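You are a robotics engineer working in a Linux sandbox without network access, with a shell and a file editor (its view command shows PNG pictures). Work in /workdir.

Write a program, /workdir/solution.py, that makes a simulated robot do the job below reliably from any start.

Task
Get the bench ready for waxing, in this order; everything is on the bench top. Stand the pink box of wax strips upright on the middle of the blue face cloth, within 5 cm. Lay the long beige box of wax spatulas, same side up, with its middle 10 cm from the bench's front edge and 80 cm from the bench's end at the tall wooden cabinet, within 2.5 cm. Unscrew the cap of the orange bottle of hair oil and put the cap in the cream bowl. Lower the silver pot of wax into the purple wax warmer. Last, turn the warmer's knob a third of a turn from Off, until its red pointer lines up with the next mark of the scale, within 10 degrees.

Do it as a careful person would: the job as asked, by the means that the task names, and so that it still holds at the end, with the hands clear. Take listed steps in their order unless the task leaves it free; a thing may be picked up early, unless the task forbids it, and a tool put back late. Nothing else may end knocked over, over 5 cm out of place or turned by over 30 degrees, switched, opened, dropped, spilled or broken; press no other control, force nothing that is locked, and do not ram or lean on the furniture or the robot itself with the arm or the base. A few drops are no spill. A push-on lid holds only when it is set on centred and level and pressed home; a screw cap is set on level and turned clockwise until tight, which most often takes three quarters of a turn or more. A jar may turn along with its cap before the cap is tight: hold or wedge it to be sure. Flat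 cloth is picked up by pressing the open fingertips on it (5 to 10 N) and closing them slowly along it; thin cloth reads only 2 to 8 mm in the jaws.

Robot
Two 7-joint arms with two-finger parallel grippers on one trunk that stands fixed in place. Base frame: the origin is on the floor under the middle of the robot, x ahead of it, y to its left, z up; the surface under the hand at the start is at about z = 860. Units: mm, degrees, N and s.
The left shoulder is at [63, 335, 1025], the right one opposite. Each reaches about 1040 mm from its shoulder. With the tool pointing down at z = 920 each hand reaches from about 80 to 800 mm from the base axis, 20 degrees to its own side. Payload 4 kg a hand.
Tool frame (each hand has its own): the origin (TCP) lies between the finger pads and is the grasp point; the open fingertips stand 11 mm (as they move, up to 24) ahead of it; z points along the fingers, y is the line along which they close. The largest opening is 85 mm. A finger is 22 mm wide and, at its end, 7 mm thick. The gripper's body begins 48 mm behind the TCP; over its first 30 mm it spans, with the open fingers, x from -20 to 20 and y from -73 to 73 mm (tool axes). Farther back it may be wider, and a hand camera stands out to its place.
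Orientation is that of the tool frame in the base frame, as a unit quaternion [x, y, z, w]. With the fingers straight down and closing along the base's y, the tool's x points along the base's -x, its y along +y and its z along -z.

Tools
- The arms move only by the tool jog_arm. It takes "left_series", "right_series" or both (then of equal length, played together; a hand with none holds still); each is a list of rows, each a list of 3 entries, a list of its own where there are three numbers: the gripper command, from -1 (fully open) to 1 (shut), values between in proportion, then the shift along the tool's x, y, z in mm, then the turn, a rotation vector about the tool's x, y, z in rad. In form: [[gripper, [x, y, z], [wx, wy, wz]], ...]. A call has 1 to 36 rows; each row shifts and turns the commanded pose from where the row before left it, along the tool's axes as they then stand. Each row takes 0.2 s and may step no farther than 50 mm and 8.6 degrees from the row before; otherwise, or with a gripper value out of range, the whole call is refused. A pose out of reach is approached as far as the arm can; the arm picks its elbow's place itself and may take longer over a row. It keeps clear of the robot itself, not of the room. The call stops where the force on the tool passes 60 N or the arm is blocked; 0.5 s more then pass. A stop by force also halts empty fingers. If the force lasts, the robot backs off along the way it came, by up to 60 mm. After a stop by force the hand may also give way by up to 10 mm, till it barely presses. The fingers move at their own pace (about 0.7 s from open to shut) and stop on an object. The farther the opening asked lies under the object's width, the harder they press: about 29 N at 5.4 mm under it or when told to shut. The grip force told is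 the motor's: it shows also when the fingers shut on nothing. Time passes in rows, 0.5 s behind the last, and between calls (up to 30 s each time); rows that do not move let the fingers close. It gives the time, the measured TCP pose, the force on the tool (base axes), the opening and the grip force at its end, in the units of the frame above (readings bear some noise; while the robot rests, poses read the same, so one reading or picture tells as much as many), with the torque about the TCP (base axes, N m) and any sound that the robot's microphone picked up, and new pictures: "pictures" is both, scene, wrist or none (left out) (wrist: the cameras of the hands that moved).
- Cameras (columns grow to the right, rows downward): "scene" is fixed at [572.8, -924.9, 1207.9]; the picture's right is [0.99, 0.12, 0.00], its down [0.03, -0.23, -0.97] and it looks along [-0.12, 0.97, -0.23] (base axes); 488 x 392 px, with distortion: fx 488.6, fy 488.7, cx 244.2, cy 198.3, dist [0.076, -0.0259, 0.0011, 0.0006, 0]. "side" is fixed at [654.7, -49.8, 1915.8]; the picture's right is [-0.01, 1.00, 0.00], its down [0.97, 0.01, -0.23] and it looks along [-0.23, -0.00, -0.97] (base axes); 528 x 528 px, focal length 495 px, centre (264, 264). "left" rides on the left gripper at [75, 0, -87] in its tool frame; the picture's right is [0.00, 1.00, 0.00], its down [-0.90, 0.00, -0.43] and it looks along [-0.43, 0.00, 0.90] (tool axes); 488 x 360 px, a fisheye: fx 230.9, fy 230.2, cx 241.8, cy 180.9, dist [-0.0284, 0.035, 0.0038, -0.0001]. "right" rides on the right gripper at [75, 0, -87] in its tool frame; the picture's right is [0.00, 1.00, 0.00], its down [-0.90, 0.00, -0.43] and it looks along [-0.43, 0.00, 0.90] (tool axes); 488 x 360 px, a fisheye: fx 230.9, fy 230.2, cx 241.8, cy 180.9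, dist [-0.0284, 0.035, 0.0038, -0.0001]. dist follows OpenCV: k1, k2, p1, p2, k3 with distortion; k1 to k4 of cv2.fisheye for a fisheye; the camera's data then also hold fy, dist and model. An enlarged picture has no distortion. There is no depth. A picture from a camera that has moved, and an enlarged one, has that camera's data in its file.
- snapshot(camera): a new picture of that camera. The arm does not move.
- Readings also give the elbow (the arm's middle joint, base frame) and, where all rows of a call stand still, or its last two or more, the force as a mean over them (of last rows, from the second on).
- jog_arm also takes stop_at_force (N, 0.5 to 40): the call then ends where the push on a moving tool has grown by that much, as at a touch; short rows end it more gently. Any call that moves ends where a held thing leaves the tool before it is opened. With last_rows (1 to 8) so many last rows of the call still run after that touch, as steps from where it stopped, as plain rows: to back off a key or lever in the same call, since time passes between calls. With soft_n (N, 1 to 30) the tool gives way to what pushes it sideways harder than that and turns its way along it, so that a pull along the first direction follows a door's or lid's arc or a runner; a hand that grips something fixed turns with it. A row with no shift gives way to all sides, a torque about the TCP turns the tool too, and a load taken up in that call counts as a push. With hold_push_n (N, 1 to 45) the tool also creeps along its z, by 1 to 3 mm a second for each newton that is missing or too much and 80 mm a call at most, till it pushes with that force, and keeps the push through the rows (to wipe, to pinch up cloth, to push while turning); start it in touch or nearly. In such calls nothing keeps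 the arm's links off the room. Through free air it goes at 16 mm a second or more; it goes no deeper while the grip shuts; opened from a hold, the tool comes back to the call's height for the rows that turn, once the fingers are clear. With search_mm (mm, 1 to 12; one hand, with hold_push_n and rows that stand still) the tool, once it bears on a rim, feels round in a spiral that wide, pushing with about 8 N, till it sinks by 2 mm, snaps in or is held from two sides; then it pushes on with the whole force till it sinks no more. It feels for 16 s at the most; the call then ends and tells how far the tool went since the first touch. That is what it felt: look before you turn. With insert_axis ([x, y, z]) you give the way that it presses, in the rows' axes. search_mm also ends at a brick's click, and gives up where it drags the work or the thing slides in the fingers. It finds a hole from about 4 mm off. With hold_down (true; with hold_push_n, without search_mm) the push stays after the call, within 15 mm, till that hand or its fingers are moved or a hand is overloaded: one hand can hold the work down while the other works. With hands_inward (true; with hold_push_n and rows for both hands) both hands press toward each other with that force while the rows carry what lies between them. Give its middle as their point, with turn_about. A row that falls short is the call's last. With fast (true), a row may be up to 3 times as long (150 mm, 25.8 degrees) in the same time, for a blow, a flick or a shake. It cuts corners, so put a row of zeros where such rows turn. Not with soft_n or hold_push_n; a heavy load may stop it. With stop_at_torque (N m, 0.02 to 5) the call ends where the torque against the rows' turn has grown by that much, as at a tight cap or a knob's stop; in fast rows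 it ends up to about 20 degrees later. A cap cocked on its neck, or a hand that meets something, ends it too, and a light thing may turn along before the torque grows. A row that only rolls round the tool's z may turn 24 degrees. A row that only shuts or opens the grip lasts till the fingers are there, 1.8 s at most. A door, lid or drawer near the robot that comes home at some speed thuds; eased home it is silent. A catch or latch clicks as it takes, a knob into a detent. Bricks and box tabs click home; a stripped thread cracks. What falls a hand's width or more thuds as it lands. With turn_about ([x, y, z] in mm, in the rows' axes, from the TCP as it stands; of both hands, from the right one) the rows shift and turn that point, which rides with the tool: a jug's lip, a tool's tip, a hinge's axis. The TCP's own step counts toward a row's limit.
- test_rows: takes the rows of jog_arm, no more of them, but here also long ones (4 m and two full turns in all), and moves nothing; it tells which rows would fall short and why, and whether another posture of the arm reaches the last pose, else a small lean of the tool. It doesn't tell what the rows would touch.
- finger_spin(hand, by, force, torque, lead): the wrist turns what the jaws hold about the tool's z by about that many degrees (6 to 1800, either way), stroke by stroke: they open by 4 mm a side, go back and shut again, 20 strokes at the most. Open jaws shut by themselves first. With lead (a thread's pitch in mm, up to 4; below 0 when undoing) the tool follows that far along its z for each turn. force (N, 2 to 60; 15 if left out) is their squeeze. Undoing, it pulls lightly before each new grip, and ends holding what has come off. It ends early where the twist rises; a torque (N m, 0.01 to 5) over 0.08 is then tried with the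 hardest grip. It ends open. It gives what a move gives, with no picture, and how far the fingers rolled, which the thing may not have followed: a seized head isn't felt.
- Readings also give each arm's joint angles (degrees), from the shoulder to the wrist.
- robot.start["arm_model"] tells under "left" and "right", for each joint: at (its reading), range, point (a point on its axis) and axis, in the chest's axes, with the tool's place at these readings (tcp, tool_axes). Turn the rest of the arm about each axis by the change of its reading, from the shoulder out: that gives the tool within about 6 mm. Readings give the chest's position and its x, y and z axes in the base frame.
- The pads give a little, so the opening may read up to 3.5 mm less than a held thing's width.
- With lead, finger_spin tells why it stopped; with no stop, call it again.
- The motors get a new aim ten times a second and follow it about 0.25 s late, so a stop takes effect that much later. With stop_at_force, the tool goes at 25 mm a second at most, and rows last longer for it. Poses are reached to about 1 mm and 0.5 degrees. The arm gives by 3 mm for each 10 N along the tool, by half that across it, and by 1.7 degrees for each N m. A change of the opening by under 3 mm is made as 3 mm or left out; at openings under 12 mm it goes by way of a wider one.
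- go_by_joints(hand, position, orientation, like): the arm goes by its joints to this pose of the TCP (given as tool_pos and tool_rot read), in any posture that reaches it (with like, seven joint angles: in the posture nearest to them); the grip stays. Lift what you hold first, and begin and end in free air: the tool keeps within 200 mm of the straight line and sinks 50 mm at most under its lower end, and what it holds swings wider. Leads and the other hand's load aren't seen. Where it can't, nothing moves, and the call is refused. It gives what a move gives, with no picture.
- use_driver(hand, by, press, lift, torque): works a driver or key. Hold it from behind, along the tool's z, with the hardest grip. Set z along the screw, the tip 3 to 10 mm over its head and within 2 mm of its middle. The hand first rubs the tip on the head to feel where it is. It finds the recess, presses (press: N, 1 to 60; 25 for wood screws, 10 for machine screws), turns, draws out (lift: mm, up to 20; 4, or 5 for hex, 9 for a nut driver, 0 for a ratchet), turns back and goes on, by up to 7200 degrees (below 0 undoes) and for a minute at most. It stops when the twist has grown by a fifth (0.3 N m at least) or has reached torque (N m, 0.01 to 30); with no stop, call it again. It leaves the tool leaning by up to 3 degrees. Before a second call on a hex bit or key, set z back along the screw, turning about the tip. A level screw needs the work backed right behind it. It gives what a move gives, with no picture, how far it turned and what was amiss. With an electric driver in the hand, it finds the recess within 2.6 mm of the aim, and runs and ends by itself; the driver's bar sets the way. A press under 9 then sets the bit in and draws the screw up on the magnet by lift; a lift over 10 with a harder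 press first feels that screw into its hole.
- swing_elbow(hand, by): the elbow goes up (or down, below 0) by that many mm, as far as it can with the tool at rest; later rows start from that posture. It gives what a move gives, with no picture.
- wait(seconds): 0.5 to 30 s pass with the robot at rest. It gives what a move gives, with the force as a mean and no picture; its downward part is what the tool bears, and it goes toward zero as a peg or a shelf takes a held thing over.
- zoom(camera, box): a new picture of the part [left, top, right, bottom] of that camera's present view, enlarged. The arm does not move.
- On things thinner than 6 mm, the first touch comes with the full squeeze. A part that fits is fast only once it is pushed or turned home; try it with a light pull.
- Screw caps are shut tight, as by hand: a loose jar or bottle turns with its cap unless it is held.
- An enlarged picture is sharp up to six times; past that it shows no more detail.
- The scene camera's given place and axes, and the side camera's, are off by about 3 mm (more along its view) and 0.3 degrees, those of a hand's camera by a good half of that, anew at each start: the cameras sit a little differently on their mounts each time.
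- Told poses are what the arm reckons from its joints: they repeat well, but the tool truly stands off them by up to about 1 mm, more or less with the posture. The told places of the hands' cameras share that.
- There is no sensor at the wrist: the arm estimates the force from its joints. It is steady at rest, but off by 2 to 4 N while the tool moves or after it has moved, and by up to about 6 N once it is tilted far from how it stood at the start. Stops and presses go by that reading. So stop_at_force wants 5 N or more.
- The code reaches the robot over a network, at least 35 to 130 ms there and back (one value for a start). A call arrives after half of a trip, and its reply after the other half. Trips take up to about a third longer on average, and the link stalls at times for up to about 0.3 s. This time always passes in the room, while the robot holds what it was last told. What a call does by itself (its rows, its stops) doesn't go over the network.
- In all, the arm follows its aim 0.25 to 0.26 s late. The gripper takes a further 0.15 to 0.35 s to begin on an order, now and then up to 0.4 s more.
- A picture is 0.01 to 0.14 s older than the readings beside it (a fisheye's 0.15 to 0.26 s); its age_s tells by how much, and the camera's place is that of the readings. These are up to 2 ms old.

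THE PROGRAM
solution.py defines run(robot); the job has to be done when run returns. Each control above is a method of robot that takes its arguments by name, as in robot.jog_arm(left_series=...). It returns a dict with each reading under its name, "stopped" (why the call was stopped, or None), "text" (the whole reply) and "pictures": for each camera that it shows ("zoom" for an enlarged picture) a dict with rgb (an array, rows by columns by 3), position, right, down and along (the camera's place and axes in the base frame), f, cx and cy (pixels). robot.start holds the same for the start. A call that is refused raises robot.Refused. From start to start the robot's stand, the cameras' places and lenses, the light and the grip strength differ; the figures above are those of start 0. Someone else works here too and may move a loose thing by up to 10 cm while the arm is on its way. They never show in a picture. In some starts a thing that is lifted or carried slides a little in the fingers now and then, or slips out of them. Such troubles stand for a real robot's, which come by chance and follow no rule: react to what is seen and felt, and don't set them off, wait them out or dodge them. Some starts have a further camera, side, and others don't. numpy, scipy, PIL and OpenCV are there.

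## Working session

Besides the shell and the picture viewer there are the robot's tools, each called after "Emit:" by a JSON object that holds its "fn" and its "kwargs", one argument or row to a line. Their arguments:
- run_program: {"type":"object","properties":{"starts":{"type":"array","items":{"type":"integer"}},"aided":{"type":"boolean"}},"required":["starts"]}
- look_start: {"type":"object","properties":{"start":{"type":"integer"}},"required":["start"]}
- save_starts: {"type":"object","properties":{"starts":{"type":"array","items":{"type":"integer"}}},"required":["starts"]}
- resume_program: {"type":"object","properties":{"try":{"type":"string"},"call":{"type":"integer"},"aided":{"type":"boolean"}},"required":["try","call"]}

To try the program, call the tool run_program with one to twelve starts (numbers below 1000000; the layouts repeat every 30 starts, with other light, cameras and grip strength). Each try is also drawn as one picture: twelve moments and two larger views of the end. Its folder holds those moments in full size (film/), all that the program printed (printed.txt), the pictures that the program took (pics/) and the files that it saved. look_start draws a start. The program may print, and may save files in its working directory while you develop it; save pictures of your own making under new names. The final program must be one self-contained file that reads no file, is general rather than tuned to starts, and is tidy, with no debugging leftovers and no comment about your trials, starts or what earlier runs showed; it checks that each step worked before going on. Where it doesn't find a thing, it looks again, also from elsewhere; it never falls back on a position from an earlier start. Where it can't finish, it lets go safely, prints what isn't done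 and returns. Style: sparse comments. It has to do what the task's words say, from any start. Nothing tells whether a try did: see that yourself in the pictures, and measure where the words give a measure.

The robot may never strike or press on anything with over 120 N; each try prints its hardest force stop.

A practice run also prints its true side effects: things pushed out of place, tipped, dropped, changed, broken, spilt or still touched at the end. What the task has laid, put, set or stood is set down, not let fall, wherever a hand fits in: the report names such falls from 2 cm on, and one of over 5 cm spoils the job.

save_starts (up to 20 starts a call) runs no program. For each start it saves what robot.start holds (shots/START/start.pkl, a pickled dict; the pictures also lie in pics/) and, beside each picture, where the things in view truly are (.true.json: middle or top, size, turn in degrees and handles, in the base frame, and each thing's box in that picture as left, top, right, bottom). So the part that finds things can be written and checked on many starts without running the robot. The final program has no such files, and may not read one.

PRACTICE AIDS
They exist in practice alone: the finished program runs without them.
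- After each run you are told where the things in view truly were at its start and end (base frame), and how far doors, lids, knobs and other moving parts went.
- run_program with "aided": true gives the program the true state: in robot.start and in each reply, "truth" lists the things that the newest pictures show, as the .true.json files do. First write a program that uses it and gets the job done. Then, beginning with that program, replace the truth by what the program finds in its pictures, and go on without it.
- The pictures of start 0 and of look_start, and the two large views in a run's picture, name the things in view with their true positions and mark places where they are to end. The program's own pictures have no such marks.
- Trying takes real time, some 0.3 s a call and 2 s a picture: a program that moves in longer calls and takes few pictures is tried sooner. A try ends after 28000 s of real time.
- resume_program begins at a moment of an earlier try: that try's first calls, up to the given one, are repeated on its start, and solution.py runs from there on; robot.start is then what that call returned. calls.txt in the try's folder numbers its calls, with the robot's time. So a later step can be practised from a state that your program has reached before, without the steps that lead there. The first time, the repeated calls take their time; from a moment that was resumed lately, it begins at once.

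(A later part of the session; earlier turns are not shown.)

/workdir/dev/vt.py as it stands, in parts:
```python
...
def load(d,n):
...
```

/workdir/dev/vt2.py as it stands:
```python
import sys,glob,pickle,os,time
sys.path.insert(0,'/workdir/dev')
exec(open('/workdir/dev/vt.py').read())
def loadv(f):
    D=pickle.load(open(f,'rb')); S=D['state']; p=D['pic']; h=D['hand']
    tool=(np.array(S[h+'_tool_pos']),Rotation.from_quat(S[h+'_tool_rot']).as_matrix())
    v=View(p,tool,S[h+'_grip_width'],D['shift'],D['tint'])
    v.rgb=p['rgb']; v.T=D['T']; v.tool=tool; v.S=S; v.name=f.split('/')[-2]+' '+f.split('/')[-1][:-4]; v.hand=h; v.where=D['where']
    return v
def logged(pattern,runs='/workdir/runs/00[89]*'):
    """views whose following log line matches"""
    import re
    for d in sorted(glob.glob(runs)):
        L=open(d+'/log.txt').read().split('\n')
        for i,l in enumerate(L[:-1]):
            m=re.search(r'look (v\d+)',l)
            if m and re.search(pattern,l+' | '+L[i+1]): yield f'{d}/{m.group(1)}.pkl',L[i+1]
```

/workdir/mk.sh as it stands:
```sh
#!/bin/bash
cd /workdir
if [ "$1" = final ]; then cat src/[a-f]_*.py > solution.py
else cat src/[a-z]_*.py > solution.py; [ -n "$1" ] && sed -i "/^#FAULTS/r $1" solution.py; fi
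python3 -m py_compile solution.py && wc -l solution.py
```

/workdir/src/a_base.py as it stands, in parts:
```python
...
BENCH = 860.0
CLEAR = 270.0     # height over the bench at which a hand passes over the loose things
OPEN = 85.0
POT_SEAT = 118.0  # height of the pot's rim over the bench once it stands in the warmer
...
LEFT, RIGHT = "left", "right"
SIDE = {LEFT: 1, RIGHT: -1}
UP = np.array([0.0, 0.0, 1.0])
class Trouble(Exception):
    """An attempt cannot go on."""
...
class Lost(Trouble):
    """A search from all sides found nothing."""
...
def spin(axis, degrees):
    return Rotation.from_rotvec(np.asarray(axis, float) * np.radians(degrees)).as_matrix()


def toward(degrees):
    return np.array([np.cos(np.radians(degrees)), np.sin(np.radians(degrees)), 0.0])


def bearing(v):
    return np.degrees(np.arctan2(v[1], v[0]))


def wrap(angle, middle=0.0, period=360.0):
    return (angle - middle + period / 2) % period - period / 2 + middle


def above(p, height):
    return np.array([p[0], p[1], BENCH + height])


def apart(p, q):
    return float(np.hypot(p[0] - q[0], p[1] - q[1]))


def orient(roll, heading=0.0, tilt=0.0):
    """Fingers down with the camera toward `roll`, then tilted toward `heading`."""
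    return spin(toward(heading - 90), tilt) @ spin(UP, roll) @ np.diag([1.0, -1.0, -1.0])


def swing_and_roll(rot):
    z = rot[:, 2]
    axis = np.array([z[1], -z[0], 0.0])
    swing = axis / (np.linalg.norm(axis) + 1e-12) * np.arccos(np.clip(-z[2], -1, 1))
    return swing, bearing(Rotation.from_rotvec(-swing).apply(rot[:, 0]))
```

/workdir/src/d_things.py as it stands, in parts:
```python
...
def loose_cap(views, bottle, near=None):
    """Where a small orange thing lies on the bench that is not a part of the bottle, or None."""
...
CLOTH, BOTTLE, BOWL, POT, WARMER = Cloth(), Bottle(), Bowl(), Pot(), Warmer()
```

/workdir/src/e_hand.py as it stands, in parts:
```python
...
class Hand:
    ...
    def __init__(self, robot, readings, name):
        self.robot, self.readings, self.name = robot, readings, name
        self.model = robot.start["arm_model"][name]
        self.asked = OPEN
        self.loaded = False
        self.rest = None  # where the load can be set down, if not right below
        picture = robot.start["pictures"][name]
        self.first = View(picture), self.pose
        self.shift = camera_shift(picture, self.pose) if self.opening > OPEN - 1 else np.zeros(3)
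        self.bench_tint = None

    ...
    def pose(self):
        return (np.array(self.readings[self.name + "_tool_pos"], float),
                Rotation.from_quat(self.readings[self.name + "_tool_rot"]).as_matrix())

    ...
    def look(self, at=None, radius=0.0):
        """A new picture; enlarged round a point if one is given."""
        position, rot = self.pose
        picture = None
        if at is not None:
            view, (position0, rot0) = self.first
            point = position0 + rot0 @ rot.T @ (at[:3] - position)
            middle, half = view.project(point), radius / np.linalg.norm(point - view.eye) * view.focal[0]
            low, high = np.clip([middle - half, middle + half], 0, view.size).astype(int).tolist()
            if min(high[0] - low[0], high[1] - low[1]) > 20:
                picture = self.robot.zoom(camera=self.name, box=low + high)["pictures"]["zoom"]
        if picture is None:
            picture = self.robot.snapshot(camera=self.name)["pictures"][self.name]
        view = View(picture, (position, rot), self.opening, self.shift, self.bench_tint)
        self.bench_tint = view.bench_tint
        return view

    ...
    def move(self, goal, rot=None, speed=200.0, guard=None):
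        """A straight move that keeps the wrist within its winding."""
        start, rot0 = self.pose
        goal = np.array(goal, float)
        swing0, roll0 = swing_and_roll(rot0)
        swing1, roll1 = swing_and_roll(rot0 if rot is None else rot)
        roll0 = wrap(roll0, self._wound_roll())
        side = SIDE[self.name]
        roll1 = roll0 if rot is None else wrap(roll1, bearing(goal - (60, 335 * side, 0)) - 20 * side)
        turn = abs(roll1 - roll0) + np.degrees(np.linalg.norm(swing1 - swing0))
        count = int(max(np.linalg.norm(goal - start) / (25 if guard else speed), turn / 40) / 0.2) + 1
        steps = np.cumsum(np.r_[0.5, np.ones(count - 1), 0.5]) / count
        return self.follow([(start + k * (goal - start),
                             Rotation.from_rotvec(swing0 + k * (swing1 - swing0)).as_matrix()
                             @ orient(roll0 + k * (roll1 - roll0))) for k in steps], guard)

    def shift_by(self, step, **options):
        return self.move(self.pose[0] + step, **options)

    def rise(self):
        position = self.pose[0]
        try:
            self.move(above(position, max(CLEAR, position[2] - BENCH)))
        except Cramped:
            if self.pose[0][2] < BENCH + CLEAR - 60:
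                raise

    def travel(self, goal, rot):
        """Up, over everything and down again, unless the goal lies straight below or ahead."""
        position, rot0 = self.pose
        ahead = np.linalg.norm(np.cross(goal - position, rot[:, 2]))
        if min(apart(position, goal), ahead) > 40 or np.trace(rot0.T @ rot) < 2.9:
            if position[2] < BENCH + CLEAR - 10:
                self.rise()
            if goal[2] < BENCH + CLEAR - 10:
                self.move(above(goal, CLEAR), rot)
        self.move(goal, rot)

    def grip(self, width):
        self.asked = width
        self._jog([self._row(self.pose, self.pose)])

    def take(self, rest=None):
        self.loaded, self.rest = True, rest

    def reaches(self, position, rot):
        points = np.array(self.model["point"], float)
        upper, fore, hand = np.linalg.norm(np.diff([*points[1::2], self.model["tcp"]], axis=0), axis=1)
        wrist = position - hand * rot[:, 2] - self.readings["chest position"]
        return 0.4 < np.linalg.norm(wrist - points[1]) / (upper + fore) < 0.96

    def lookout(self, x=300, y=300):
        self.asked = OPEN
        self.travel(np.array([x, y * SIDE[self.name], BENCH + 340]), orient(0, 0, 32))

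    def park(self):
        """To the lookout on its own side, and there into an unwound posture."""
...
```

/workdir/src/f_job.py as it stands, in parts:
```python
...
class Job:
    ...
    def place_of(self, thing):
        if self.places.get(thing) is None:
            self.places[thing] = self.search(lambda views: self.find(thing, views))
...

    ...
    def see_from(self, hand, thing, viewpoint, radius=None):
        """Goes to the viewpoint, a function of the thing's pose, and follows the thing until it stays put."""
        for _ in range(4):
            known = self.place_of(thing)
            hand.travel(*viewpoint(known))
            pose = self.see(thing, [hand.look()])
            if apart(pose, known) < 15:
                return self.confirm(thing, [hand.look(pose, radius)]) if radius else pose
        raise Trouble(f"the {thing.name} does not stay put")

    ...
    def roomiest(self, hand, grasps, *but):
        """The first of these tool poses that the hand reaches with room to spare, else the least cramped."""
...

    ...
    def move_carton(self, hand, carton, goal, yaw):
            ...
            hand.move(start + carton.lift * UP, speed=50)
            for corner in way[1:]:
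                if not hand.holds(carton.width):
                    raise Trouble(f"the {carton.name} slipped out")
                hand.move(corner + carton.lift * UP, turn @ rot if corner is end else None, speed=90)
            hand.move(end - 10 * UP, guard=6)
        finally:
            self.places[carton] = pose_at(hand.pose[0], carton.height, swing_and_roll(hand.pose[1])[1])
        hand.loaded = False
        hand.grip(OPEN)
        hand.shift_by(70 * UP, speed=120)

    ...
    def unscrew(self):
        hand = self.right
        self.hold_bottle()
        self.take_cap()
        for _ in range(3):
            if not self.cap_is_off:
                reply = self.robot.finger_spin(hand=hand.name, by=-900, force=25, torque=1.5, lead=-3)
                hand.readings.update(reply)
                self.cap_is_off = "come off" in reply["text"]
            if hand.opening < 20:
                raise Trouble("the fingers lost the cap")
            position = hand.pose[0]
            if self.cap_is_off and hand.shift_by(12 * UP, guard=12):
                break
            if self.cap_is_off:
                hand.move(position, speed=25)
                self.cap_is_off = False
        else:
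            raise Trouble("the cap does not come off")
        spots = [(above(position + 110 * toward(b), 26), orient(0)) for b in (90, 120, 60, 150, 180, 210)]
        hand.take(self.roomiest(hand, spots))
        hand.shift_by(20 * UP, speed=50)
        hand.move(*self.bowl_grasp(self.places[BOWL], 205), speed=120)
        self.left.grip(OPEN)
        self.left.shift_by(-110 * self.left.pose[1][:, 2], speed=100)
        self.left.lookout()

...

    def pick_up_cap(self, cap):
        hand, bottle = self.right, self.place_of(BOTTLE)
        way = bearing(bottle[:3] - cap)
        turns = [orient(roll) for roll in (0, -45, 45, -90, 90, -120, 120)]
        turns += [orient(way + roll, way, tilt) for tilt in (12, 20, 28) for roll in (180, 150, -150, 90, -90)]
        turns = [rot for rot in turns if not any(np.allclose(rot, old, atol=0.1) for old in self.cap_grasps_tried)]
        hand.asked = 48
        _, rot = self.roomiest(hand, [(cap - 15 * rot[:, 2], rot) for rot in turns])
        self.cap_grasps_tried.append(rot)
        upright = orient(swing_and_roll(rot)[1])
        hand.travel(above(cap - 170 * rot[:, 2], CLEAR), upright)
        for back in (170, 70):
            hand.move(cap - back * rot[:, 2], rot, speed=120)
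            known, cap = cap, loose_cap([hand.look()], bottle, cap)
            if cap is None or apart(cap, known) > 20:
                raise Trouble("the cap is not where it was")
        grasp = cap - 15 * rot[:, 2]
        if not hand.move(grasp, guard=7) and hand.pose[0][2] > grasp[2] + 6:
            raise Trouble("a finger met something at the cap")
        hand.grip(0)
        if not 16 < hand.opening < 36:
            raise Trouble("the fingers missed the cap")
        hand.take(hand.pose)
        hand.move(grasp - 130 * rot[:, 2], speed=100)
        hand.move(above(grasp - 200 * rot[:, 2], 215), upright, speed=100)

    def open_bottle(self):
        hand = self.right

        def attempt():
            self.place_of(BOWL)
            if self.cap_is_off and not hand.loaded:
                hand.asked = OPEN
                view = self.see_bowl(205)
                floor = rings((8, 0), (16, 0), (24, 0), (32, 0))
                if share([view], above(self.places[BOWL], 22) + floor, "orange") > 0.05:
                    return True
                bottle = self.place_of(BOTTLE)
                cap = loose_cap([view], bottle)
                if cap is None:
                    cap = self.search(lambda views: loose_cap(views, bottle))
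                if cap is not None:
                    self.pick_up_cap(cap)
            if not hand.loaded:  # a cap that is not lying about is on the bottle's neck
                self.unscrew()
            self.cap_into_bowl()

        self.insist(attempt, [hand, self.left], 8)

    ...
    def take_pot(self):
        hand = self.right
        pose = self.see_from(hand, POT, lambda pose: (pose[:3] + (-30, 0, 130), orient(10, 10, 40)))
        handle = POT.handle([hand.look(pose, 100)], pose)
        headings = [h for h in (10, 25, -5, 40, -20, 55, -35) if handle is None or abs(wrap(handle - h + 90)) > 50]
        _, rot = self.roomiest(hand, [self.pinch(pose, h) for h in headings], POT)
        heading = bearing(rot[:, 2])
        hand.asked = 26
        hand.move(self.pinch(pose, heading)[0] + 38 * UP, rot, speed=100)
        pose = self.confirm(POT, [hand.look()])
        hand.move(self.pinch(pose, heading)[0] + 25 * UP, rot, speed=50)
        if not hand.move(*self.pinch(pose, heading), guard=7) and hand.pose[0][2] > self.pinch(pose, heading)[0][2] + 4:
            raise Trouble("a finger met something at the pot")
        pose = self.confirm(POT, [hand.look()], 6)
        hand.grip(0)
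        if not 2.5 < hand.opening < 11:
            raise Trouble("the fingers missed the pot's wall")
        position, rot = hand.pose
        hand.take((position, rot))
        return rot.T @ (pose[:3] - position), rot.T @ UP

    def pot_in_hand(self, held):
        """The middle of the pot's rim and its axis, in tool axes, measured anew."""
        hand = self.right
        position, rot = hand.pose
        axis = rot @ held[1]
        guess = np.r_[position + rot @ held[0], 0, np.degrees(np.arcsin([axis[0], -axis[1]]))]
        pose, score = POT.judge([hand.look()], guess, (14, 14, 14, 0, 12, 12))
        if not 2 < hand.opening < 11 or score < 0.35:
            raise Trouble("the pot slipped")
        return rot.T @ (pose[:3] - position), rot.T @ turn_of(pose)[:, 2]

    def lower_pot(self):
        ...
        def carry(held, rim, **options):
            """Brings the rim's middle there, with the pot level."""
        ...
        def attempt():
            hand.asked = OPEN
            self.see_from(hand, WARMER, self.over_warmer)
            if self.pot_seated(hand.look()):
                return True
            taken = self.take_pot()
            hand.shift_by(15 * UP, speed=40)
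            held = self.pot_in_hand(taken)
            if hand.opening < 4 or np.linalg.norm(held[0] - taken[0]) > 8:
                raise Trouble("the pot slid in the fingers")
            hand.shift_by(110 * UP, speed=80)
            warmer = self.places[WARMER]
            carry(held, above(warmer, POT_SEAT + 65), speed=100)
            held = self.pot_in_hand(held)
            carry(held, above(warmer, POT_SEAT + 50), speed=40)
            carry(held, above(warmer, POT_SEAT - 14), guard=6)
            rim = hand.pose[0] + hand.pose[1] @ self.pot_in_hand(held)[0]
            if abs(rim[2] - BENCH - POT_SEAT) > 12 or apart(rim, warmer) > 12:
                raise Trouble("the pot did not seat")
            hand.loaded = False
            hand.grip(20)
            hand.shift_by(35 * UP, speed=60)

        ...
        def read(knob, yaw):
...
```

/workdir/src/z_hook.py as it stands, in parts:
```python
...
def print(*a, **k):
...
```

```bash
cd /workdir && python3 - <<'E'
def rep(a,b):
    global s
    assert s.count(a)==1,(s.count(a),a); s=s.replace(a,b)
p='src/e_hand.py'; s=open(p).read()
a=s.index("    def rise(self):"); b=s.index("    def travel(")
s=s[:a]+'''    def outward(self, point):
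        return bearing(point - self.shoulder)

    def rise(self):
        position = self.pose[0]
        goal = above(position, max(CLEAR, position[2] - BENCH))
        try:
            self.move(goal)
        except Cramped:
            if self.loaded or self.pose[0][2] < BENCH + 120:
                raise
            self.move(goal, orient(self.outward(goal), self.outward(goal), 30))

'''+s[b:]
rep('''        side = SIDE[self.name]
        roll1 = roll0 if rot is None else wrap(roll1, bearing(goal - (60, 335 * side, 0)) - 20 * side)
''','''        roll1 = roll0 if rot is None else wrap(roll1, self.outward(goal) - 20 * SIDE[self.name])
''')
rep('''        self.asked = OPEN
        self.loaded = False
        self.rest = None''','''        self.shoulder = np.add(readings["chest position"], self.model["point"][1])
        self.asked = OPEN
        self.loaded = False
        self.rest = None''')
a=s.index("    def reaches(self"); b=s.index("    def lookout(")
s=s[:a]+'''    def reaches(self, position, rot):
        """Whether neither the elbow nor the wrist would have to bend too far."""
        upper, fore, hand = np.linalg.norm(np.diff([*self.model["point"][1::2], self.model["tcp"]], axis=0), axis=1)
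        arm = position - hand * rot[:, 2] - self.shoulder
        length = np.linalg.norm(arm)
        if not 0.4 < length / (upper + fore) < 0.98:
            return False
        bend = np.arccos(arm @ rot[:, 2] / length) - np.arccos((fore ** 2 + length ** 2 - upper ** 2) / (2 * fore * length))
        return np.degrees(bend) < 113

'''+s[b:]
rep('''        position, rot = self.pose
        if position[2] < BENCH + CLEAR - 80:
            self.shift_by(-60 * rot[:, 2], speed=80)
''','''        position, rot = self.pose
        if position[2] < BENCH + CLEAR - 80 and self.reaches(position - 60 * rot[:, 2], rot):
            self.shift_by(-60 * rot[:, 2], speed=80)
''')
open(p,'w').write(s)

p='src/f_job.py'; s=open(p).read()
a=s.index("    def pick_up_cap(self, cap):"); b=s.index("    def open_bottle(")
s=s[:a]+'''    def pick_up_cap(self, cap):
        hand, bottle = self.right, self.place_of(BOTTLE)
        way, out = bearing(bottle[:3] - cap), hand.outward(cap)
        turns = [orient(out + roll, out, tilt) for tilt in (0, 20) for roll in (0, -45, 45, -90, 90, -135, 135)]
        turns += [orient(way + roll, way, tilt) for tilt in (8, 14, 20, 28) for roll in (180, 150, -150, 90, -90)]
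        turns = [rot for rot in turns if hand.reaches(cap - 15 * rot[:, 2] + 100 * UP, rot)
                 and not any(np.allclose(rot, old, atol=0.05) for old in self.cap_grasps_tried)]
        if not turns:
            raise Lost("the cap lies out of reach")
        hand.asked = 48
        _, rot = self.roomiest(hand, [(cap - 15 * rot[:, 2], rot) for rot in turns])
        self.cap_grasps_tried.append(rot)
        high = orient(swing_and_roll(rot)[1], out, 20)
        hand.travel(above(cap, CLEAR), high)
        for height in (100, 45):
            hand.move(cap - 15 * rot[:, 2] + height * UP, rot, speed=100)
            known, cap = cap, loose_cap([hand.look()], bottle, cap)
            if cap is None or apart(cap, known) > 20:
                raise Trouble("the cap is not where it was")
        grasp = cap - 15 * rot[:, 2]
        if not hand.move(grasp, guard=7) and hand.pose[0][2] > grasp[2] + 6:
            raise Trouble("a finger met something at the cap")
        hand.grip(0)
        if not 16 < hand.opening < 36:
            raise Trouble("the fingers missed the cap")
        hand.take(hand.pose)
        hand.shift_by(100 * UP, speed=80)
        hand.move(above(grasp, 215), high, speed=80)

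'''+s[b:]
rep('''        if not 2.5 < hand.opening < 11:
            raise Trouble("the fingers missed the pot's wall")''','''        if not 1 < hand.opening < 11:
            raise Trouble("the fingers missed the pot's wall")''')
rep('''        if not 2 < hand.opening < 11 or score < 0.35:''','''        if hand.opening < 1 or score < 0.35:''')
rep('''            if hand.opening < 4 or np.linalg.norm(held[0] - taken[0]) > 8:''','''            if np.linalg.norm(held[0] - taken[0]) > 8:''')
a=s.index("            carry(held, above(warmer, POT_SEAT + 65), speed=100)"); b=s.index("            hand.loaded = False\n            hand.grip(20)")
s=s[:a]+'''            for _ in range(3):
                carry(held, above(warmer, POT_SEAT + 65), speed=100)
                held = self.pot_in_hand(held)
                carry(held, above(warmer, POT_SEAT + 50), speed=40)
                carry(held, above(warmer, POT_SEAT - 14), guard=6)
                held = self.pot_in_hand(held)
                rim = hand.pose[0] + hand.pose[1] @ held[0]
                if abs(rim[2] - BENCH - POT_SEAT) < 12 and apart(rim, warmer) < 12:
                    break
                hand.shift_by((BENCH + POT_SEAT + 55 - rim[2]) * UP, speed=40)
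            else:
                raise Trouble("the pot did not seat")
'''+s[b:]
open(p,'w').write(s)
E
cat > dev/t19.py <<'E'
exec(open('/workdir/dev/vt2.py').read())
S0=pickle.load(open('/workdir/shots/0/start.pkl','rb'))
for h in (LEFT,RIGHT): print(h,S0['arm_model'][h]['point'],S0['arm_model'][h]['range'],S0['arm_model'][h]['tcp'])
rows=[]
for f in sorted(glob.glob('/workdir/runs/011*/v*.pkl')):
    D=pickle.load(open(f,'rb')); S=D['state']; h=D['hand']; m=S0['arm_model'][h]
    p=np.array(S[h+'_tool_pos']); rot=Rotation.from_quat(S[h+'_tool_rot']).as_matrix()
    upper, fore, hand = np.linalg.norm(np.diff([*m["point"][1::2], m["tcp"]], axis=0), axis=1)
    arm=p-hand*rot[:,2]-np.add(S['chest position'],m['point'][1]); L=np.linalg.norm(arm)
    bend=np.degrees(np.arccos(arm@rot[:,2]/L)-np.arccos((fore**2+L**2-upper**2)/(2*fore*L)))
    rows.append((bend,S[h+'_joint angles'][5],L/(upper+fore),S[h+'_joint angles'][3],D['where'][:40]))
for r in sorted(rows,reverse=True)[:60:4]: print(np.round(r[:4],2),r[4])
print(max(r[2] for r in rows),min(r[2] for r in rows))
E
python3 dev/t19.py
```

```text
left [[60.0, 330.0, -128.4], [62.8, 334.6, 0.0], [141.6, 294.8, 191.1], [213.2, 244.4, 382.4], [373.4, 115.8, 418.6], [456.7, 52.9, 436.8], [456.6, 52.6, 269.4]] [[-175.0, 175.0], [-126.0, 126.0], [-175.0, 175.0], [2.0, 145.0], [-175.0, 175.0], [-117.0, 117.0], [-175.0, 175.0]] [456.7, 52.4, 127.3]
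right [[60.0, -330.0, -128.4], [56.0, -333.5, 0.0], [102.8, -396.8, 195.2], [150.4, -451.4, 392.8], [306.1, -316.0, 422.9], [387.1, -249.2, 436.9], [387.0, -248.9, 269.5]] [[-175.0, 175.0], [-126.0, 126.0], [-175.0, 175.0], [2.0, 145.0], [-175.0, 175.0], [-117.0, 117.0], [-175.0, 175.0]] [386.9, -248.8, 127.4]
[111.3  110.5    0.97  31.5 ] pick_up_cap<attempt<open_bottle
[102.99 114.4    0.89  53.2 ] hold_bottle<unscrew<attempt
[102.75 102.7    0.89  55.4 ] hold_bottle<unscrew<attempt
[102.68 102.7    0.89  55.4 ] see_from<hold_bottle<unscrew
[102.5 102.7   0.9  53.9] hold_bottle<unscrew<attempt
[102.49 102.3    0.89  55.  ] see_from<hold_bottle<unscrew
[102.47 102.2    0.89  54.7 ] hold_bottle<unscrew<attempt
[102.24 102.1    0.89  55.6 ] see_from<hold_bottle<unscrew
[101.59 101.9    0.82  70.2 ] see_from<attempt<stand_strips
[101.44 101.6    0.81  72.5 ] see_from<attempt<stand_strips
[101.12 101.3    0.81  72.3 ] see_from<attempt<stand_strips
[88.7  88.7   0.77 80.5 ] see_from<see_carton<attempt
[87.87 88.    0.74 84.6 ] see_from<see_carton<attempt
[87.63 87.8   0.74 85.1 ] see_from<see_carton<attempt
[87.12 87.2   0.83 69.  ] take_cap<unscrew<attempt
0.9677060446044743 0.5106207331871865
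```

```bash
cd /workdir && python3 - <<'E'
def rep(a,b):
    global s
    assert s.count(a)==1,(s.count(a),a); s=s.replace(a,b)
p='src/e_hand.py'; s=open(p).read()
rep('''                self.move(above(goal, CLEAR), rot)
''','''                self.move(*self.leaned(above(goal, CLEAR), rot, above(goal, CLEAR)))
''')
rep('''    def lookout(self''','''    def leaned(self, position, rot, pivot):
        """The pose, leaned about the pivot toward the shoulder if the arm needs that to reach it."""
        for lean in range(0, 31, 5):
            turn = spin(toward(self.outward(position) - 90), lean)
            if self.reaches(pivot + turn @ (position - pivot), turn @ rot):
                return pivot + turn @ (position - pivot), turn @ rot
        return position, rot

    def lookout(self''')
open(p,'w').write(s)
p='src/f_job.py'; s=open(p).read()
rep('''            hand.travel(*viewpoint(known))
''','''            hand.travel(*hand.leaned(*viewpoint(known), known[:3]))
''')
open(p,'w').write(s)
E
cat > dev/faults3.py <<'E'
_FAULTS = {22: [("unscrew<attempt", 2, (60, 0, -30))], 23: [("unscrew<attempt", 2, (50, -50, -60))], 24: [("unscrew<attempt", 2, (8, -8, 0))]}
E
./mk.sh dev/faults3.py; cat src/e_hand.py | sed -n 75,150p
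```

```text
1455 solution.py
        """Goes through the poses. With a guard force, tells whether it got there untouched."""
        for i in range(0, len(poses), 36):
            stretch = [self.pose] + poses[i:i + 36]
            stopped = self._jog([self._row(*pair) for pair in zip(stretch, stretch[1:])],
                                **({"stop_at_force": guard} if guard else {}))
            if stopped and "left the tool" in stopped:
                self.loaded = False
                raise Trouble("it slipped out of the fingers")
            if stopped and guard:
                return False
            if stopped:
                raise Trouble(f"the {self.name} arm was stopped: {stopped}")
        position, rot = self.pose
        if np.linalg.norm(position - poses[-1][0]) > (16 if guard else 10) or np.trace(rot.T @ poses[-1][1]) < 2.99:
            raise Cramped(f"the {self.name} arm fell short")
        return True

    def move(self, goal, rot=None, speed=200.0, guard=None):
        """A straight move that keeps the wrist within its winding."""
        start, rot0 = self.pose
        goal = np.array(goal, float)
        swing0, roll0 = swing_and_roll(rot0)
        swing1, roll1 = swing_and_roll(rot0 if rot is None else rot)
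        roll0 = wrap(roll0, self._wound_roll())
        roll1 = roll0 if rot is None else wrap(roll1, self.outward(goal) - 20 * SIDE[self.name])
        turn = abs(roll1 - roll0) + np.degrees(np.linalg.norm(swing1 - swing0))
        count = int(max(np.linalg.norm(goal - start) / (25 if guard else speed), turn / 40) / 0.2) + 1
        steps = np.cumsum(np.r_[0.5, np.ones(count - 1), 0.5]) / count
        return self.follow([(start + k * (goal - start),
                             Rotation.from_rotvec(swing0 + k * (swing1 - swing0)).as_matrix()
                             @ orient(roll0 + k * (roll1 - roll0))) for k in steps], guard)

    def shift_by(self, step, **options):
        return self.move(self.pose[0] + step, **options)

    def outward(self, point):
        return bearing(point - self.shoulder)

    def rise(self):
        position = self.pose[0]
        goal = above(position, max(CLEAR, position[2] - BENCH))
        try:
            self.move(goal)
        except Cramped:
            if self.loaded or self.pose[0][2] < BENCH + 120:
                raise
            self.move(goal, orient(self.outward(goal), self.outward(goal), 30))

    def travel(self, goal, rot):
        """Up, over everything and down again, unless the goal lies straight below or ahead."""
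        position, rot0 = self.pose
        ahead = np.linalg.norm(np.cross(goal - position, rot[:, 2]))
        if min(apart(position, goal), ahead) > 40 or np.trace(rot0.T @ rot) < 2.9:
            if position[2] < BENCH + CLEAR - 10:
                self.rise()
            if goal[2] < BENCH + CLEAR - 10:
                self.move(*self.leaned(above(goal, CLEAR), rot, above(goal, CLEAR)))
        self.move(goal, rot)

    def grip(self, width):
        self.asked = width
        self._jog([self._row(self.pose, self.pose)])

    def take(self, rest=None):
        self.loaded, self.rest = True, rest

    def reaches(self, position, rot):
        """Whether neither the elbow nor the wrist would have to bend too far."""
        upper, fore, hand = np.linalg.norm(np.diff([*self.model["point"][1::2], self.model["tcp"]], axis=0), axis=1)
        arm = position - hand * rot[:, 2] - self.shoulder
        length = np.linalg.norm(arm)
        if not 0.4 < length / (upper + fore) < 0.98:
            return False
        bend = np.arccos(arm @ rot[:, 2] / length) - np.arccos((fore ** 2 + length ** 2 - upper ** 2) / (2 * fore * length))
        return np.degrees(bend) < 113
```

Emit:
{"fn": "run_program", "kwargs": {
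  "starts": [21,22,23,24,27,28],
  "aided": true
}}

```text
start 21: the program ran to its end; ended at 295 s after 160 calls; force stops 0; side effects: none; picture: runs/012_start21/film.png
truly, at the start (base frame, mm): wax strips box middle [390.0, 170.0, 935.0], turned -90.0 degrees; face cloth middle [411.0, 449.0, 863.0], its own corners [[256.0, 608.0, 863.0], [253.0, 305.0, 863.0], [557.0, 297.0, 863.0], [559.0, 599.0, 866.0]], 100% lying open; wax spatulas box middle [430.0, -20.0, 885.0], turned -90.0 degrees; grooming bench front top [395.0, -370.0, 860.0], turned -90.0 degrees; hair oil bottle middle [530.0, -220.0, 940.0], turned -90.0 degrees; wax pot middle [582.0, 100.0, 889.0], turned -90.0 degrees; wax warmer top [850.0, 60.0, 920.0], turned -90.0 degrees; wax warmer dial middle [757.0, 60.0, 895.0], turned to 0.0 degrees (shut 0.0, open 240.0); hair oil bottle cap middle [530.0, -220.0, 1015.0], turned -90.0 degrees; lather bowl middle [500.0, -350.0, 883.0], turned -90.0 degrees; hair piece middle [622.0, 287.0, 863.0], its own corners [[585.0, 408.0, 863.0], [591.0, 167.0, 863.0], [651.0, 166.0, 864.0], [646.0, 407.0, 863.0]], 100% lying open
truly, at the end (base frame, mm): wax strips box middle [409.0, 451.0, 940.0], turned -90.0 degrees; face cloth middle [411.0, 449.0, 863.0], its own corners [[256.0, 608.0, 863.0], [253.0, 305.0, 863.0], [557.0, 297.0, 863.0], [559.0, 599.0, 866.0]], 100% lying open; wax spatulas box middle [371.0, -206.0, 885.0], turned -90.0 degrees; grooming bench front top [395.0, -370.0, 860.0], turned -90.0 degrees; hair oil bottle middle [531.0, -220.0, 940.0], turned -90.0 degrees; wax pot middle [834.0, 61.0, 949.0], turned -86.0 degrees; wax warmer top [850.0, 61.0, 920.0], turned -91.0 degrees; wax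 warmer dial middle [757.0, 62.0, 895.0], turned to 118.9 degrees (shut 0.0, open 240.0); steam nozzle middle [838.0, 240.0, 1079.0], turned to -0.0 degrees (shut 0.0, open 40.0); wax warmer middle [847.0, 61.0, 911.0], turned -91.0 degrees; steamer water tank middle [778.0, 239.0, 927.0], turned -90.0 degrees; face steamer switch middle [870.0, 188.0, 925.0], turned to -8.0 degrees (shut -8.0, open 8.0); heated hair roller middle [880.0, -90.0, 938.0], turned -90.0 degrees; face steamer middle [835.0, 240.0, 957.0], turned -90.0 degrees; roller set lid middle [849.0, -175.0, 971.0], turned to -0.0 degrees (shut 0.0, open 85.0); heated hair roller middle [880.0, -132.0, 938.0], turned -90.0 degrees
truly, parts that move: wax warmer dial turns from 0 (shut) to 240 (open) degrees: 0 at the start, 0 to 118.9 on the way, 118.9 at the end; beauty fridge door turns from 0 (shut) to 110 (open) degrees: 0 at the start, 0 to 0 on the way, 0 at the end; face roller stone turns from 0 (shut) to 360 (open) degrees: 7.1 at the start, 7 to 7.1 on the way, 7 at the end; beauty fridge switch turns from -8 (shut) to 8 (open) degrees: -8 at the start, -8 to -8 on the way, -8 at the end; roller set switch turns from -8 (shut) to 8 (open) degrees: -8 at the start, -8 to -8 on the way, -8 at the end; roller set lid turns from 0 (shut) to 85 (open) degrees: -0 at the start, -0 to -0 on the way, -0 at the end; left glasses arm turns from 0 (shut) to 88 (open) degrees: -0 at the start, -0 to -0 on the way, -0 at the end; right glasses arm turns from 0 (shut) to 88 (open) degrees: -0 at the start, -0 to -0 on the way, -0 at the end
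Trying again: the box of wax spatulas has moved
The bench is ready.

start 22: the program ran to its end; ended at 344 s after 172 calls; force stops 0; side effects: none; picture: runs/012_start22/film.png
truly, at the start (base frame, mm): wax strips box middle [390.0, 120.0, 935.0], turned -90.0 degrees; face cloth middle [411.0, 399.0, 863.0], its own corners [[256.0, 558.0, 863.0], [253.0, 255.0, 863.0], [557.0, 247.0, 863.0], [559.0, 549.0, 866.0]], 100% lying open; wax spatulas box middle [430.0, -70.0, 885.0], turned -90.0 degrees; grooming bench front top [395.0, -420.0, 860.0], turned -90.0 degrees; hair oil bottle middle [530.0, -270.0, 940.0], turned -90.0 degrees; wax pot middle [582.0, 50.0, 889.0], turned -90.0 degrees; wax warmer top [850.0, 10.0, 920.0], turned -90.0 degrees; wax warmer dial middle [757.0, 10.0, 895.0], turned to 0.0 degrees (shut 0.0, open 240.0); hair oil bottle cap middle [530.0, -270.0, 1015.0], turned -90.0 degrees; lather bowl middle [500.0, -400.0, 883.0], turned -90.0 degrees; heated hair roller middle [650.0, -450.0, 891.0], turned -90.0 degrees; hair piece middle [622.0, 237.0, 863.0], its own corners [[585.0, 358.0, 863.0], [591.0, 117.0, 863.0], [651.0, 116.0, 864.0], [646.0, 357.0, 863.0]], 100% lying open; eye serum bottle cap middle [600.0, 400.0, 945.0], turned -90.0 degrees
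truly, at the end (base frame, mm): wax strips box middle [409.0, 401.0, 940.0], turned -91.0 degrees; face cloth middle [411.0, 399.0, 863.0], its own corners [[256.0, 558.0, 863.0], [253.0, 255.0, 863.0], [557.0, 247.0, 863.0], [559.0, 549.0, 866.0]], 100% lying open; wax spatulas box middle [370.0, -255.0, 885.0], turned -90.0 degrees; grooming bench front top [395.0, -420.0, 860.0], turned -90.0 degrees; hair oil bottle middle [530.0, -270.0, 940.0], turned -90.0 degrees; wax pot middle [582.0, 50.0, 889.0], turned -90.0 degrees; wax warmer top [850.0, 10.0, 920.0], turned -90.0 degrees; wax warmer dial middle [757.0, 10.0, 895.0], turned to 0.0 degrees (shut 0.0, open 240.0); lather bowl middle [500.0, -400.0, 883.0], turned -90.0 degrees; eye serum bottle cap middle [600.0, 400.0, 945.0], turned -90.0 degrees; eye serum bottle middle [600.0, 400.0, 905.0], turned -90.0 degrees; hair oil bottle cap middle [591.0, -270.0, 870.0], turned -150.0 degrees
truly, parts that move: wax warmer dial turns from 0 (shut) to 240 (open) degrees: 0 at the start, 0 to 0 on the way, 0 at the end; beauty fridge door turns from 0 (shut) to 110 (open) degrees: 0 at the start, 0 to 0 on the way, 0 at the end; face roller stone turns from 0 (shut) to 360 (open) degrees: 7.1 at the start, 7 to 7.1 on the way, 7 at the end; left top bench drawer slides from 0 (shut) to 360 (open) mm: 0 at the start, 0 to 0 on the way, 0 at the end; beauty fridge switch turns from -8 (shut) to 8 (open) degrees: -8 at the start, -8 to -8 on the way, -8 at the end; roller set switch turns from -8 (shut) to 8 (open) degrees: -8 at the start, -8 to -8 on the way, -8 at the end; middle top bench drawer slides from 0 (shut) to 360 (open) mm: 0 at the start, 0 to 0 on the way, 0 at the end; make-up mirror head turns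 from 0 (shut) to 180 (open) degrees: 12 at the start, 12 to 12 on the way, 12 at the end
Trying again: it slipped out of the fingers
Trying again: the cap is not where it was
Trying again: the cap is not where it was
Trying again: the cap is not where it was
Trying again: the cap is not where it was
Trying again: the cap is not where it was
Trying again: the cap is not where it was
Trying again: the cap is not where it was
Stopped, because the cap is not where it was. Not done: unscrew the bottle's cap and put it in the bowl; lower the pot into the warmer; check that the boxes have stayed in place; turn the warmer's knob

start 23: the program ran to its end; ended at 325 s after 171 calls; force stops 0; side effects: none; picture: runs/012_start23/film.png
truly, at the start (base frame, mm): wax strips box middle [390.0, 170.0, 935.0], turned -90.0 degrees; face cloth middle [411.0, 449.0, 863.0], its own corners [[256.0, 608.0, 863.0], [253.0, 305.0, 863.0], [557.0, 297.0, 863.0], [559.0, 599.0, 866.0]], 100% lying open; wax spatulas box middle [430.0, -20.0, 885.0], turned -90.0 degrees; grooming bench front top [395.0, -370.0, 860.0], turned -90.0 degrees; hair oil bottle middle [530.0, -220.0, 940.0], turned -90.0 degrees; wax pot middle [582.0, 100.0, 889.0], turned -90.0 degrees; wax warmer top [850.0, 60.0, 920.0], turned -90.0 degrees; wax warmer dial middle [757.0, 60.0, 895.0], turned to 0.0 degrees (shut 0.0, open 240.0); hair oil bottle cap middle [530.0, -220.0, 1015.0], turned -90.0 degrees; lather bowl middle [500.0, -350.0, 883.0], turned -90.0 degrees; heated hair roller middle [650.0, -400.0, 891.0], turned -90.0 degrees; hair piece middle [622.0, 287.0, 863.0], its own corners [[585.0, 408.0, 863.0], [591.0, 167.0, 863.0], [651.0, 166.0, 864.0],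 [646.0, 407.0, 863.0]], 100% lying open
truly, at the end (base frame, mm): wax strips box middle [409.0, 450.0, 940.0], turned -90.0 degrees; face cloth middle [411.0, 449.0, 863.0], its own corners [[256.0, 608.0, 863.0], [253.0, 305.0, 863.0], [557.0, 297.0, 863.0], [559.0, 599.0, 866.0]], 100% lying open; wax spatulas box middle [371.0, -206.0, 885.0], turned -90.0 degrees; grooming bench front top [395.0, -370.0, 860.0], turned -90.0 degrees; hair oil bottle middle [530.0, -220.0, 940.0], turned -90.0 degrees; wax pot middle [835.0, 63.0, 949.0], turned -83.0 degrees; wax warmer top [851.0, 62.0, 920.0], turned -90.0 degrees; wax warmer dial middle [757.0, 62.0, 895.0], turned to 118.9 degrees (shut 0.0, open 240.0); steam nozzle middle [838.0, 240.0, 1079.0], turned to -0.0 degrees (shut 0.0, open 40.0); wax warmer middle [848.0, 62.0, 911.0], turned -90.0 degrees; steamer water tank middle [778.0, 239.0, 927.0], turned -90.0 degrees; face steamer switch middle [870.0, 188.0, 925.0], turned to -8.0 degrees (shut -8.0, open 8.0); heated hair roller middle [880.0, -90.0, 938.0], turned -90.0 degrees; face steamer middle [835.0, 240.0, 957.0], turned -90.0 degrees; roller set lid middle [849.0, -175.0, 971.0], turned to -0.0 degrees (shut 0.0, open 85.0); heated hair roller middle [880.0, -132.0, 938.0], turned -90.0 degrees
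truly, parts that move: wax warmer dial turns from 0 (shut) to 240 (open) degrees: 0 at the start, 0 to 118.9 on the way, 118.9 at the end; beauty fridge door turns from 0 (shut) to 110 (open) degrees: 0 at the start, 0 to 0 on the way, 0 at the end; face roller stone turns from 0 (shut) to 360 (open) degrees: 7.1 at the start, 7.1 to 7.1 on the way, 7.1 at the end; left top bench drawer slides from 0 (shut) to 360 (open) mm: 0 at the start, 0 to 0 on the way, 0 at the end; beauty fridge switch turns from -8 (shut) to 8 (open) degrees: -8 at the start, -8 to -8 on the way, -8 at the end; roller set switch turns from -8 (shut) to 8 (open) degrees: -8 at the start, -8 to -8 on the way, -8 at the end; middle top bench drawer slides from 0 (shut) to 360 (open) mm: 0 at the start, 0 to 0 on the way, 0 at the end; middle centre bench drawer slides from 0 (shut) to 360 (open) mm: 0 at the start, 0 to 0 on the way, 0 at the end
Trying again: it slipped out of the fingers
The bench is ready.

start 24: the program ran to its end; ended at 308 s after 166 calls; force stops 0; side effects: hair oil/cap tipped; picture: runs/012_start24/film.png
truly, at the start (base frame, mm): wax strips box middle [390.0, 120.0, 935.0], turned -90.0 degrees; face cloth middle [411.0, 399.0, 863.0], its own corners [[256.0, 558.0, 863.0], [253.0, 255.0, 863.0], [557.0, 247.0, 863.0], [559.0, 549.0, 866.0]], 100% lying open; wax spatulas box middle [430.0, -70.0, 885.0], turned -90.0 degrees; grooming bench front top [395.0, -420.0, 860.0], turned -90.0 degrees; hair oil bottle middle [530.0, -270.0, 940.0], turned -90.0 degrees; wax pot middle [582.0, 50.0, 889.0], turned -90.0 degrees; wax warmer top [850.0, 10.0, 920.0], turned -90.0 degrees; wax warmer dial middle [757.0, 10.0, 895.0], turned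 to 0.0 degrees (shut 0.0, open 240.0); hair oil bottle cap middle [530.0, -270.0, 1015.0], turned -90.0 degrees; lather bowl middle [500.0, -400.0, 883.0], turned -90.0 degrees; heated hair roller middle [650.0, -450.0, 891.0], turned -90.0 degrees; hair piece middle [622.0, 237.0, 863.0], its own corners [[585.0, 358.0, 863.0], [591.0, 117.0, 863.0], [651.0, 116.0, 864.0], [646.0, 357.0, 863.0]], 100% lying open
truly, at the end (base frame, mm): wax strips box middle [409.0, 398.0, 940.0], turned -91.0 degrees; face cloth middle [411.0, 399.0, 863.0], its own corners [[256.0, 558.0, 863.0], [253.0, 255.0, 863.0], [557.0, 247.0, 863.0], [559.0, 549.0, 866.0]], 100% lying open; wax spatulas box middle [369.0, -257.0, 885.0], turned -90.0 degrees; grooming bench front top [395.0, -420.0, 860.0], turned -90.0 degrees; hair oil bottle middle [530.0, -270.0, 940.0], turned -90.0 degrees; wax pot middle [831.0, 8.0, 949.0], turned -82.0 degrees; wax warmer top [850.0, 10.0, 920.0], turned -90.0 degrees; wax warmer dial middle [757.0, 10.0, 895.0], turned to 119.8 degrees (shut 0.0, open 240.0); steam nozzle middle [838.0, 190.0, 1079.0], turned to -0.0 degrees (shut 0.0, open 40.0); wax warmer middle [847.0, 10.0, 911.0], turned -90.0 degrees; steamer water tank middle [778.0, 189.0, 927.0], turned -90.0 degrees; face steamer switch middle [870.0, 138.0, 925.0], turned to -8.0 degrees (shut -8.0, open 8.0); heated hair roller middle [880.0, -140.0, 938.0], turned -90.0 degrees; face steamer middle [835.0, 190.0, 957.0], turned -90.0 degrees; roller set lid middle [849.0, -225.0, 971.0], turned to -0.0 degrees (shut 0.0, open 85.0); heated hair roller middle [880.0, -182.0, 938.0], turned -90.0 degrees
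truly, parts that move: wax warmer dial turns from 0 (shut) to 240 (open) degrees: 0 at the start, 0 to 119.8 on the way, 119.8 at the end; beauty fridge door turns from 0 (shut) to 110 (open) degrees: 0 at the start, 0 to 0 on the way, 0 at the end; face roller stone turns from 0 (shut) to 360 (open) degrees: 7.1 at the start, 7 to 7.1 on the way, 7 at the end; beauty fridge switch turns from -8 (shut) to 8 (open) degrees: -8 at the start, -8 to -8 on the way, -8 at the end; roller set switch turns from -8 (shut) to 8 (open) degrees: -8 at the start, -8 to -8 on the way, -8 at the end; make-up mirror head turns from 0 (shut) to 180 (open) degrees: 12 at the start, 12 to 12 on the way, 12 at the end; roller set lid turns from 0 (shut) to 85 (open) degrees: -0 at the start, -0 to -0 on the way, -0 at the end; make-up mirror light button slides from 0 (shut) to 3 (open) mm: -0 at the start, -0 to -0 on the way, -0 at the end
Trying again: it slipped out of the fingers
The bench is ready.

start 27: the program ran to its end; ended at 308 s after 180 calls; force stops 0; side effects: none; picture: runs/012_start27/film.png
truly, at the start (base frame, mm): wax strips box middle [390.0, 170.0, 935.0], turned -90.0 degrees; face cloth middle [411.0, 449.0, 863.0], its own corners [[256.0, 608.0, 863.0], [253.0, 305.0, 863.0], [557.0, 297.0, 863.0], [559.0, 599.0, 866.0]], 100% lying open; wax spatulas box middle [430.0, -20.0, 885.0], turned -90.0 degrees; grooming bench front top [395.0, -370.0, 860.0], turned -90.0 degrees; hair oil bottle middle [530.0, -220.0, 940.0], turned -90.0 degrees; wax pot middle [582.0, 100.0, 889.0], turned -90.0 degrees; wax warmer top [850.0, 60.0, 920.0], turned -90.0 degrees; wax warmer dial middle [757.0, 60.0, 895.0], turned to 0.0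 degrees (shut 0.0, open 240.0); hair oil bottle cap middle [530.0, -220.0, 1015.0], turned -90.0 degrees; lather bowl middle [500.0, -350.0, 883.0], turned -90.0 degrees
truly, at the end (base frame, mm): wax strips box middle [409.0, 451.0, 940.0], turned -91.0 degrees; face cloth middle [411.0, 449.0, 863.0], its own corners [[256.0, 608.0, 863.0], [253.0, 305.0, 863.0], [557.0, 297.0, 863.0], [559.0, 599.0, 866.0]], 100% lying open; wax spatulas box middle [370.0, -206.0, 885.0], turned -90.0 degrees; grooming bench front top [395.0, -370.0, 860.0], turned -90.0 degrees; hair oil bottle middle [531.0, -220.0, 940.0], turned -90.0 degrees; wax pot middle [832.0, 59.0, 949.0], turned -82.0 degrees; wax warmer top [851.0, 62.0, 920.0], turned -91.0 degrees; wax warmer dial middle [757.0, 64.0, 895.0], turned to 119.8 degrees (shut 0.0, open 240.0); steam nozzle middle [838.0, 240.0, 1079.0], turned to -0.0 degrees (shut 0.0, open 40.0); wax warmer middle [848.0, 62.0, 911.0], turned -91.0 degrees; steamer water tank middle [778.0, 239.0, 927.0], turned -90.0 degrees; face steamer switch middle [870.0, 188.0, 925.0], turned to -8.0 degrees (shut -8.0, open 8.0); heated hair roller middle [880.0, -90.0, 938.0], turned -90.0 degrees; face steamer middle [835.0, 240.0, 957.0], turned -90.0 degrees; roller set lid middle [849.0, -175.0, 971.0], turned to -0.0 degrees (shut 0.0, open 85.0); heated hair roller middle [880.0, -132.0, 938.0], turned -90.0 degrees
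truly, parts that move: wax warmer dial turns from 0 (shut) to 240 (open) degrees: 0 at the start, 0 to 119.8 on the way, 119.8 at the end; beauty fridge door turns from 0 (shut) to 110 (open) degrees: 0 at the start, 0 to 0 on the way, 0 at the end; face roller stone turns from 0 (shut) to 360 (open) degrees: 7.1 at the start, 7.1 to 7.1 on the way, 7.1 at the end; left top bench drawer slides from 0 (shut) to 360 (open) mm: 0 at the start, 0 to 0 on the way, 0 at the end; beauty fridge switch turns from -8 (shut) to 8 (open) degrees: -8 at the start, -8 to -8 on the way, -8 at the end; roller set switch turns from -8 (shut) to 8 (open) degrees: -8 at the start, -8 to -8 on the way, -8 at the end; middle top bench drawer slides from 0 (shut) to 360 (open) mm: 0 at the start, 0 to 0 on the way, 0 at the end; middle centre bench drawer slides from 0 (shut) to 360 (open) mm: 0 at the start, 0 to 0 on the way, 0 at the end
Trying again: it slipped out of the fingers
Trying again: it slipped out of the fingers
The bench is ready.

start 28: the program ran to its end; ended at 266 s after 150 calls; force stops 0; side effects: none; picture: runs/012_start28/film.png
truly, at the start (base frame, mm): wax strips box middle [390.0, 120.0, 935.0], turned -90.0 degrees; face cloth middle [411.0, 399.0, 863.0], its own corners [[256.0, 558.0, 863.0], [253.0, 255.0, 863.0], [557.0, 247.0, 863.0], [559.0, 549.0, 866.0]], 100% lying open; wax spatulas box middle [430.0, -70.0, 885.0], turned -90.0 degrees; grooming bench front top [395.0, -420.0, 860.0], turned -90.0 degrees; hair oil bottle middle [530.0, -270.0, 940.0], turned -90.0 degrees; wax pot middle [582.0, 50.0, 889.0], turned -90.0 degrees; wax warmer top [850.0, 10.0, 920.0], turned -90.0 degrees; wax warmer dial middle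 [757.0, 10.0, 895.0], turned to 0.0 degrees (shut 0.0, open 240.0); hair oil bottle cap middle [530.0, -270.0, 1015.0], turned -90.0 degrees; lather bowl middle [500.0, -400.0, 883.0], turned -90.0 degrees; hair piece middle [622.0, 237.0, 863.0], its own corners [[585.0, 358.0, 863.0], [591.0, 117.0, 863.0], [651.0, 116.0, 864.0], [646.0, 357.0, 863.0]], 100% lying open; eye serum bottle cap middle [600.0, 400.0, 945.0], turned -90.0 degrees
truly, at the end (base frame, mm): wax strips box middle [412.0, 402.0, 940.0], turned -90.0 degrees; face cloth middle [411.0, 399.0, 863.0], its own corners [[256.0, 558.0, 863.0], [253.0, 255.0, 863.0], [557.0, 247.0, 863.0], [559.0, 549.0, 866.0]], 100% lying open; wax spatulas box middle [371.0, -253.0, 885.0], turned -90.0 degrees; grooming bench front top [395.0, -420.0, 860.0], turned -90.0 degrees; hair oil bottle middle [529.0, -271.0, 940.0], turned -90.0 degrees; wax pot middle [834.0, 11.0, 949.0], turned -85.0 degrees; wax warmer top [850.0, 11.0, 920.0], turned -91.0 degrees; wax warmer dial middle [757.0, 14.0, 895.0], turned to 118.9 degrees (shut 0.0, open 240.0); steam nozzle middle [838.0, 190.0, 1079.0], turned to -0.0 degrees (shut 0.0, open 40.0); steamer water tank middle [778.0, 189.0, 927.0], turned -90.0 degrees; wax warmer middle [847.0, 11.0, 911.0], turned -91.0 degrees; face steamer switch middle [870.0, 138.0, 925.0], turned to -8.0 degrees (shut -8.0, open 8.0); face steamer middle [835.0, 190.0, 957.0], turned -90.0 degrees; heated hair roller middle [880.0, -140.0, 938.0], turned -90.0 degrees; roller set lid middle [849.0, -225.0, 971.0], turned to -0.0 degrees (shut 0.0, open 85.0); hair piece middle [622.0, 237.0, 863.0], its own corners [[585.0, 358.0, 863.0], [591.0, 117.0, 863.0], [651.0, 116.0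, 864.0], [646.0, 357.0, 863.0]], 100% lying open
truly, parts that move: wax warmer dial turns from 0 (shut) to 240 (open) degrees: 0 at the start, 0 to 118.9 on the way, 118.9 at the end; beauty fridge door turns from 0 (shut) to 110 (open) degrees: 0 at the start, 0 to 0 on the way, 0 at the end; face roller stone turns from 0 (shut) to 360 (open) degrees: 7.1 at the start, 7.1 to 7.1 on the way, 7.1 at the end; beauty fridge switch turns from -8 (shut) to 8 (open) degrees: -8 at the start, -8 to -8 on the way, -8 at the end; roller set switch turns from -8 (shut) to 8 (open) degrees: -8 at the start, -8 to -8 on the way, -8 at the end; make-up mirror head turns from 0 (shut) to 180 (open) degrees: 12 at the start, 12 to 12 on the way, 12 at the end; roller set lid turns from 0 (shut) to 85 (open) degrees: -0 at the start, -0 to -0 on the way, -0 at the end; left glasses arm turns from 0 (shut) to 88 (open) degrees: -0 at the start, -0 to -0 on the way, -0 at the end
The bench is ready.
```

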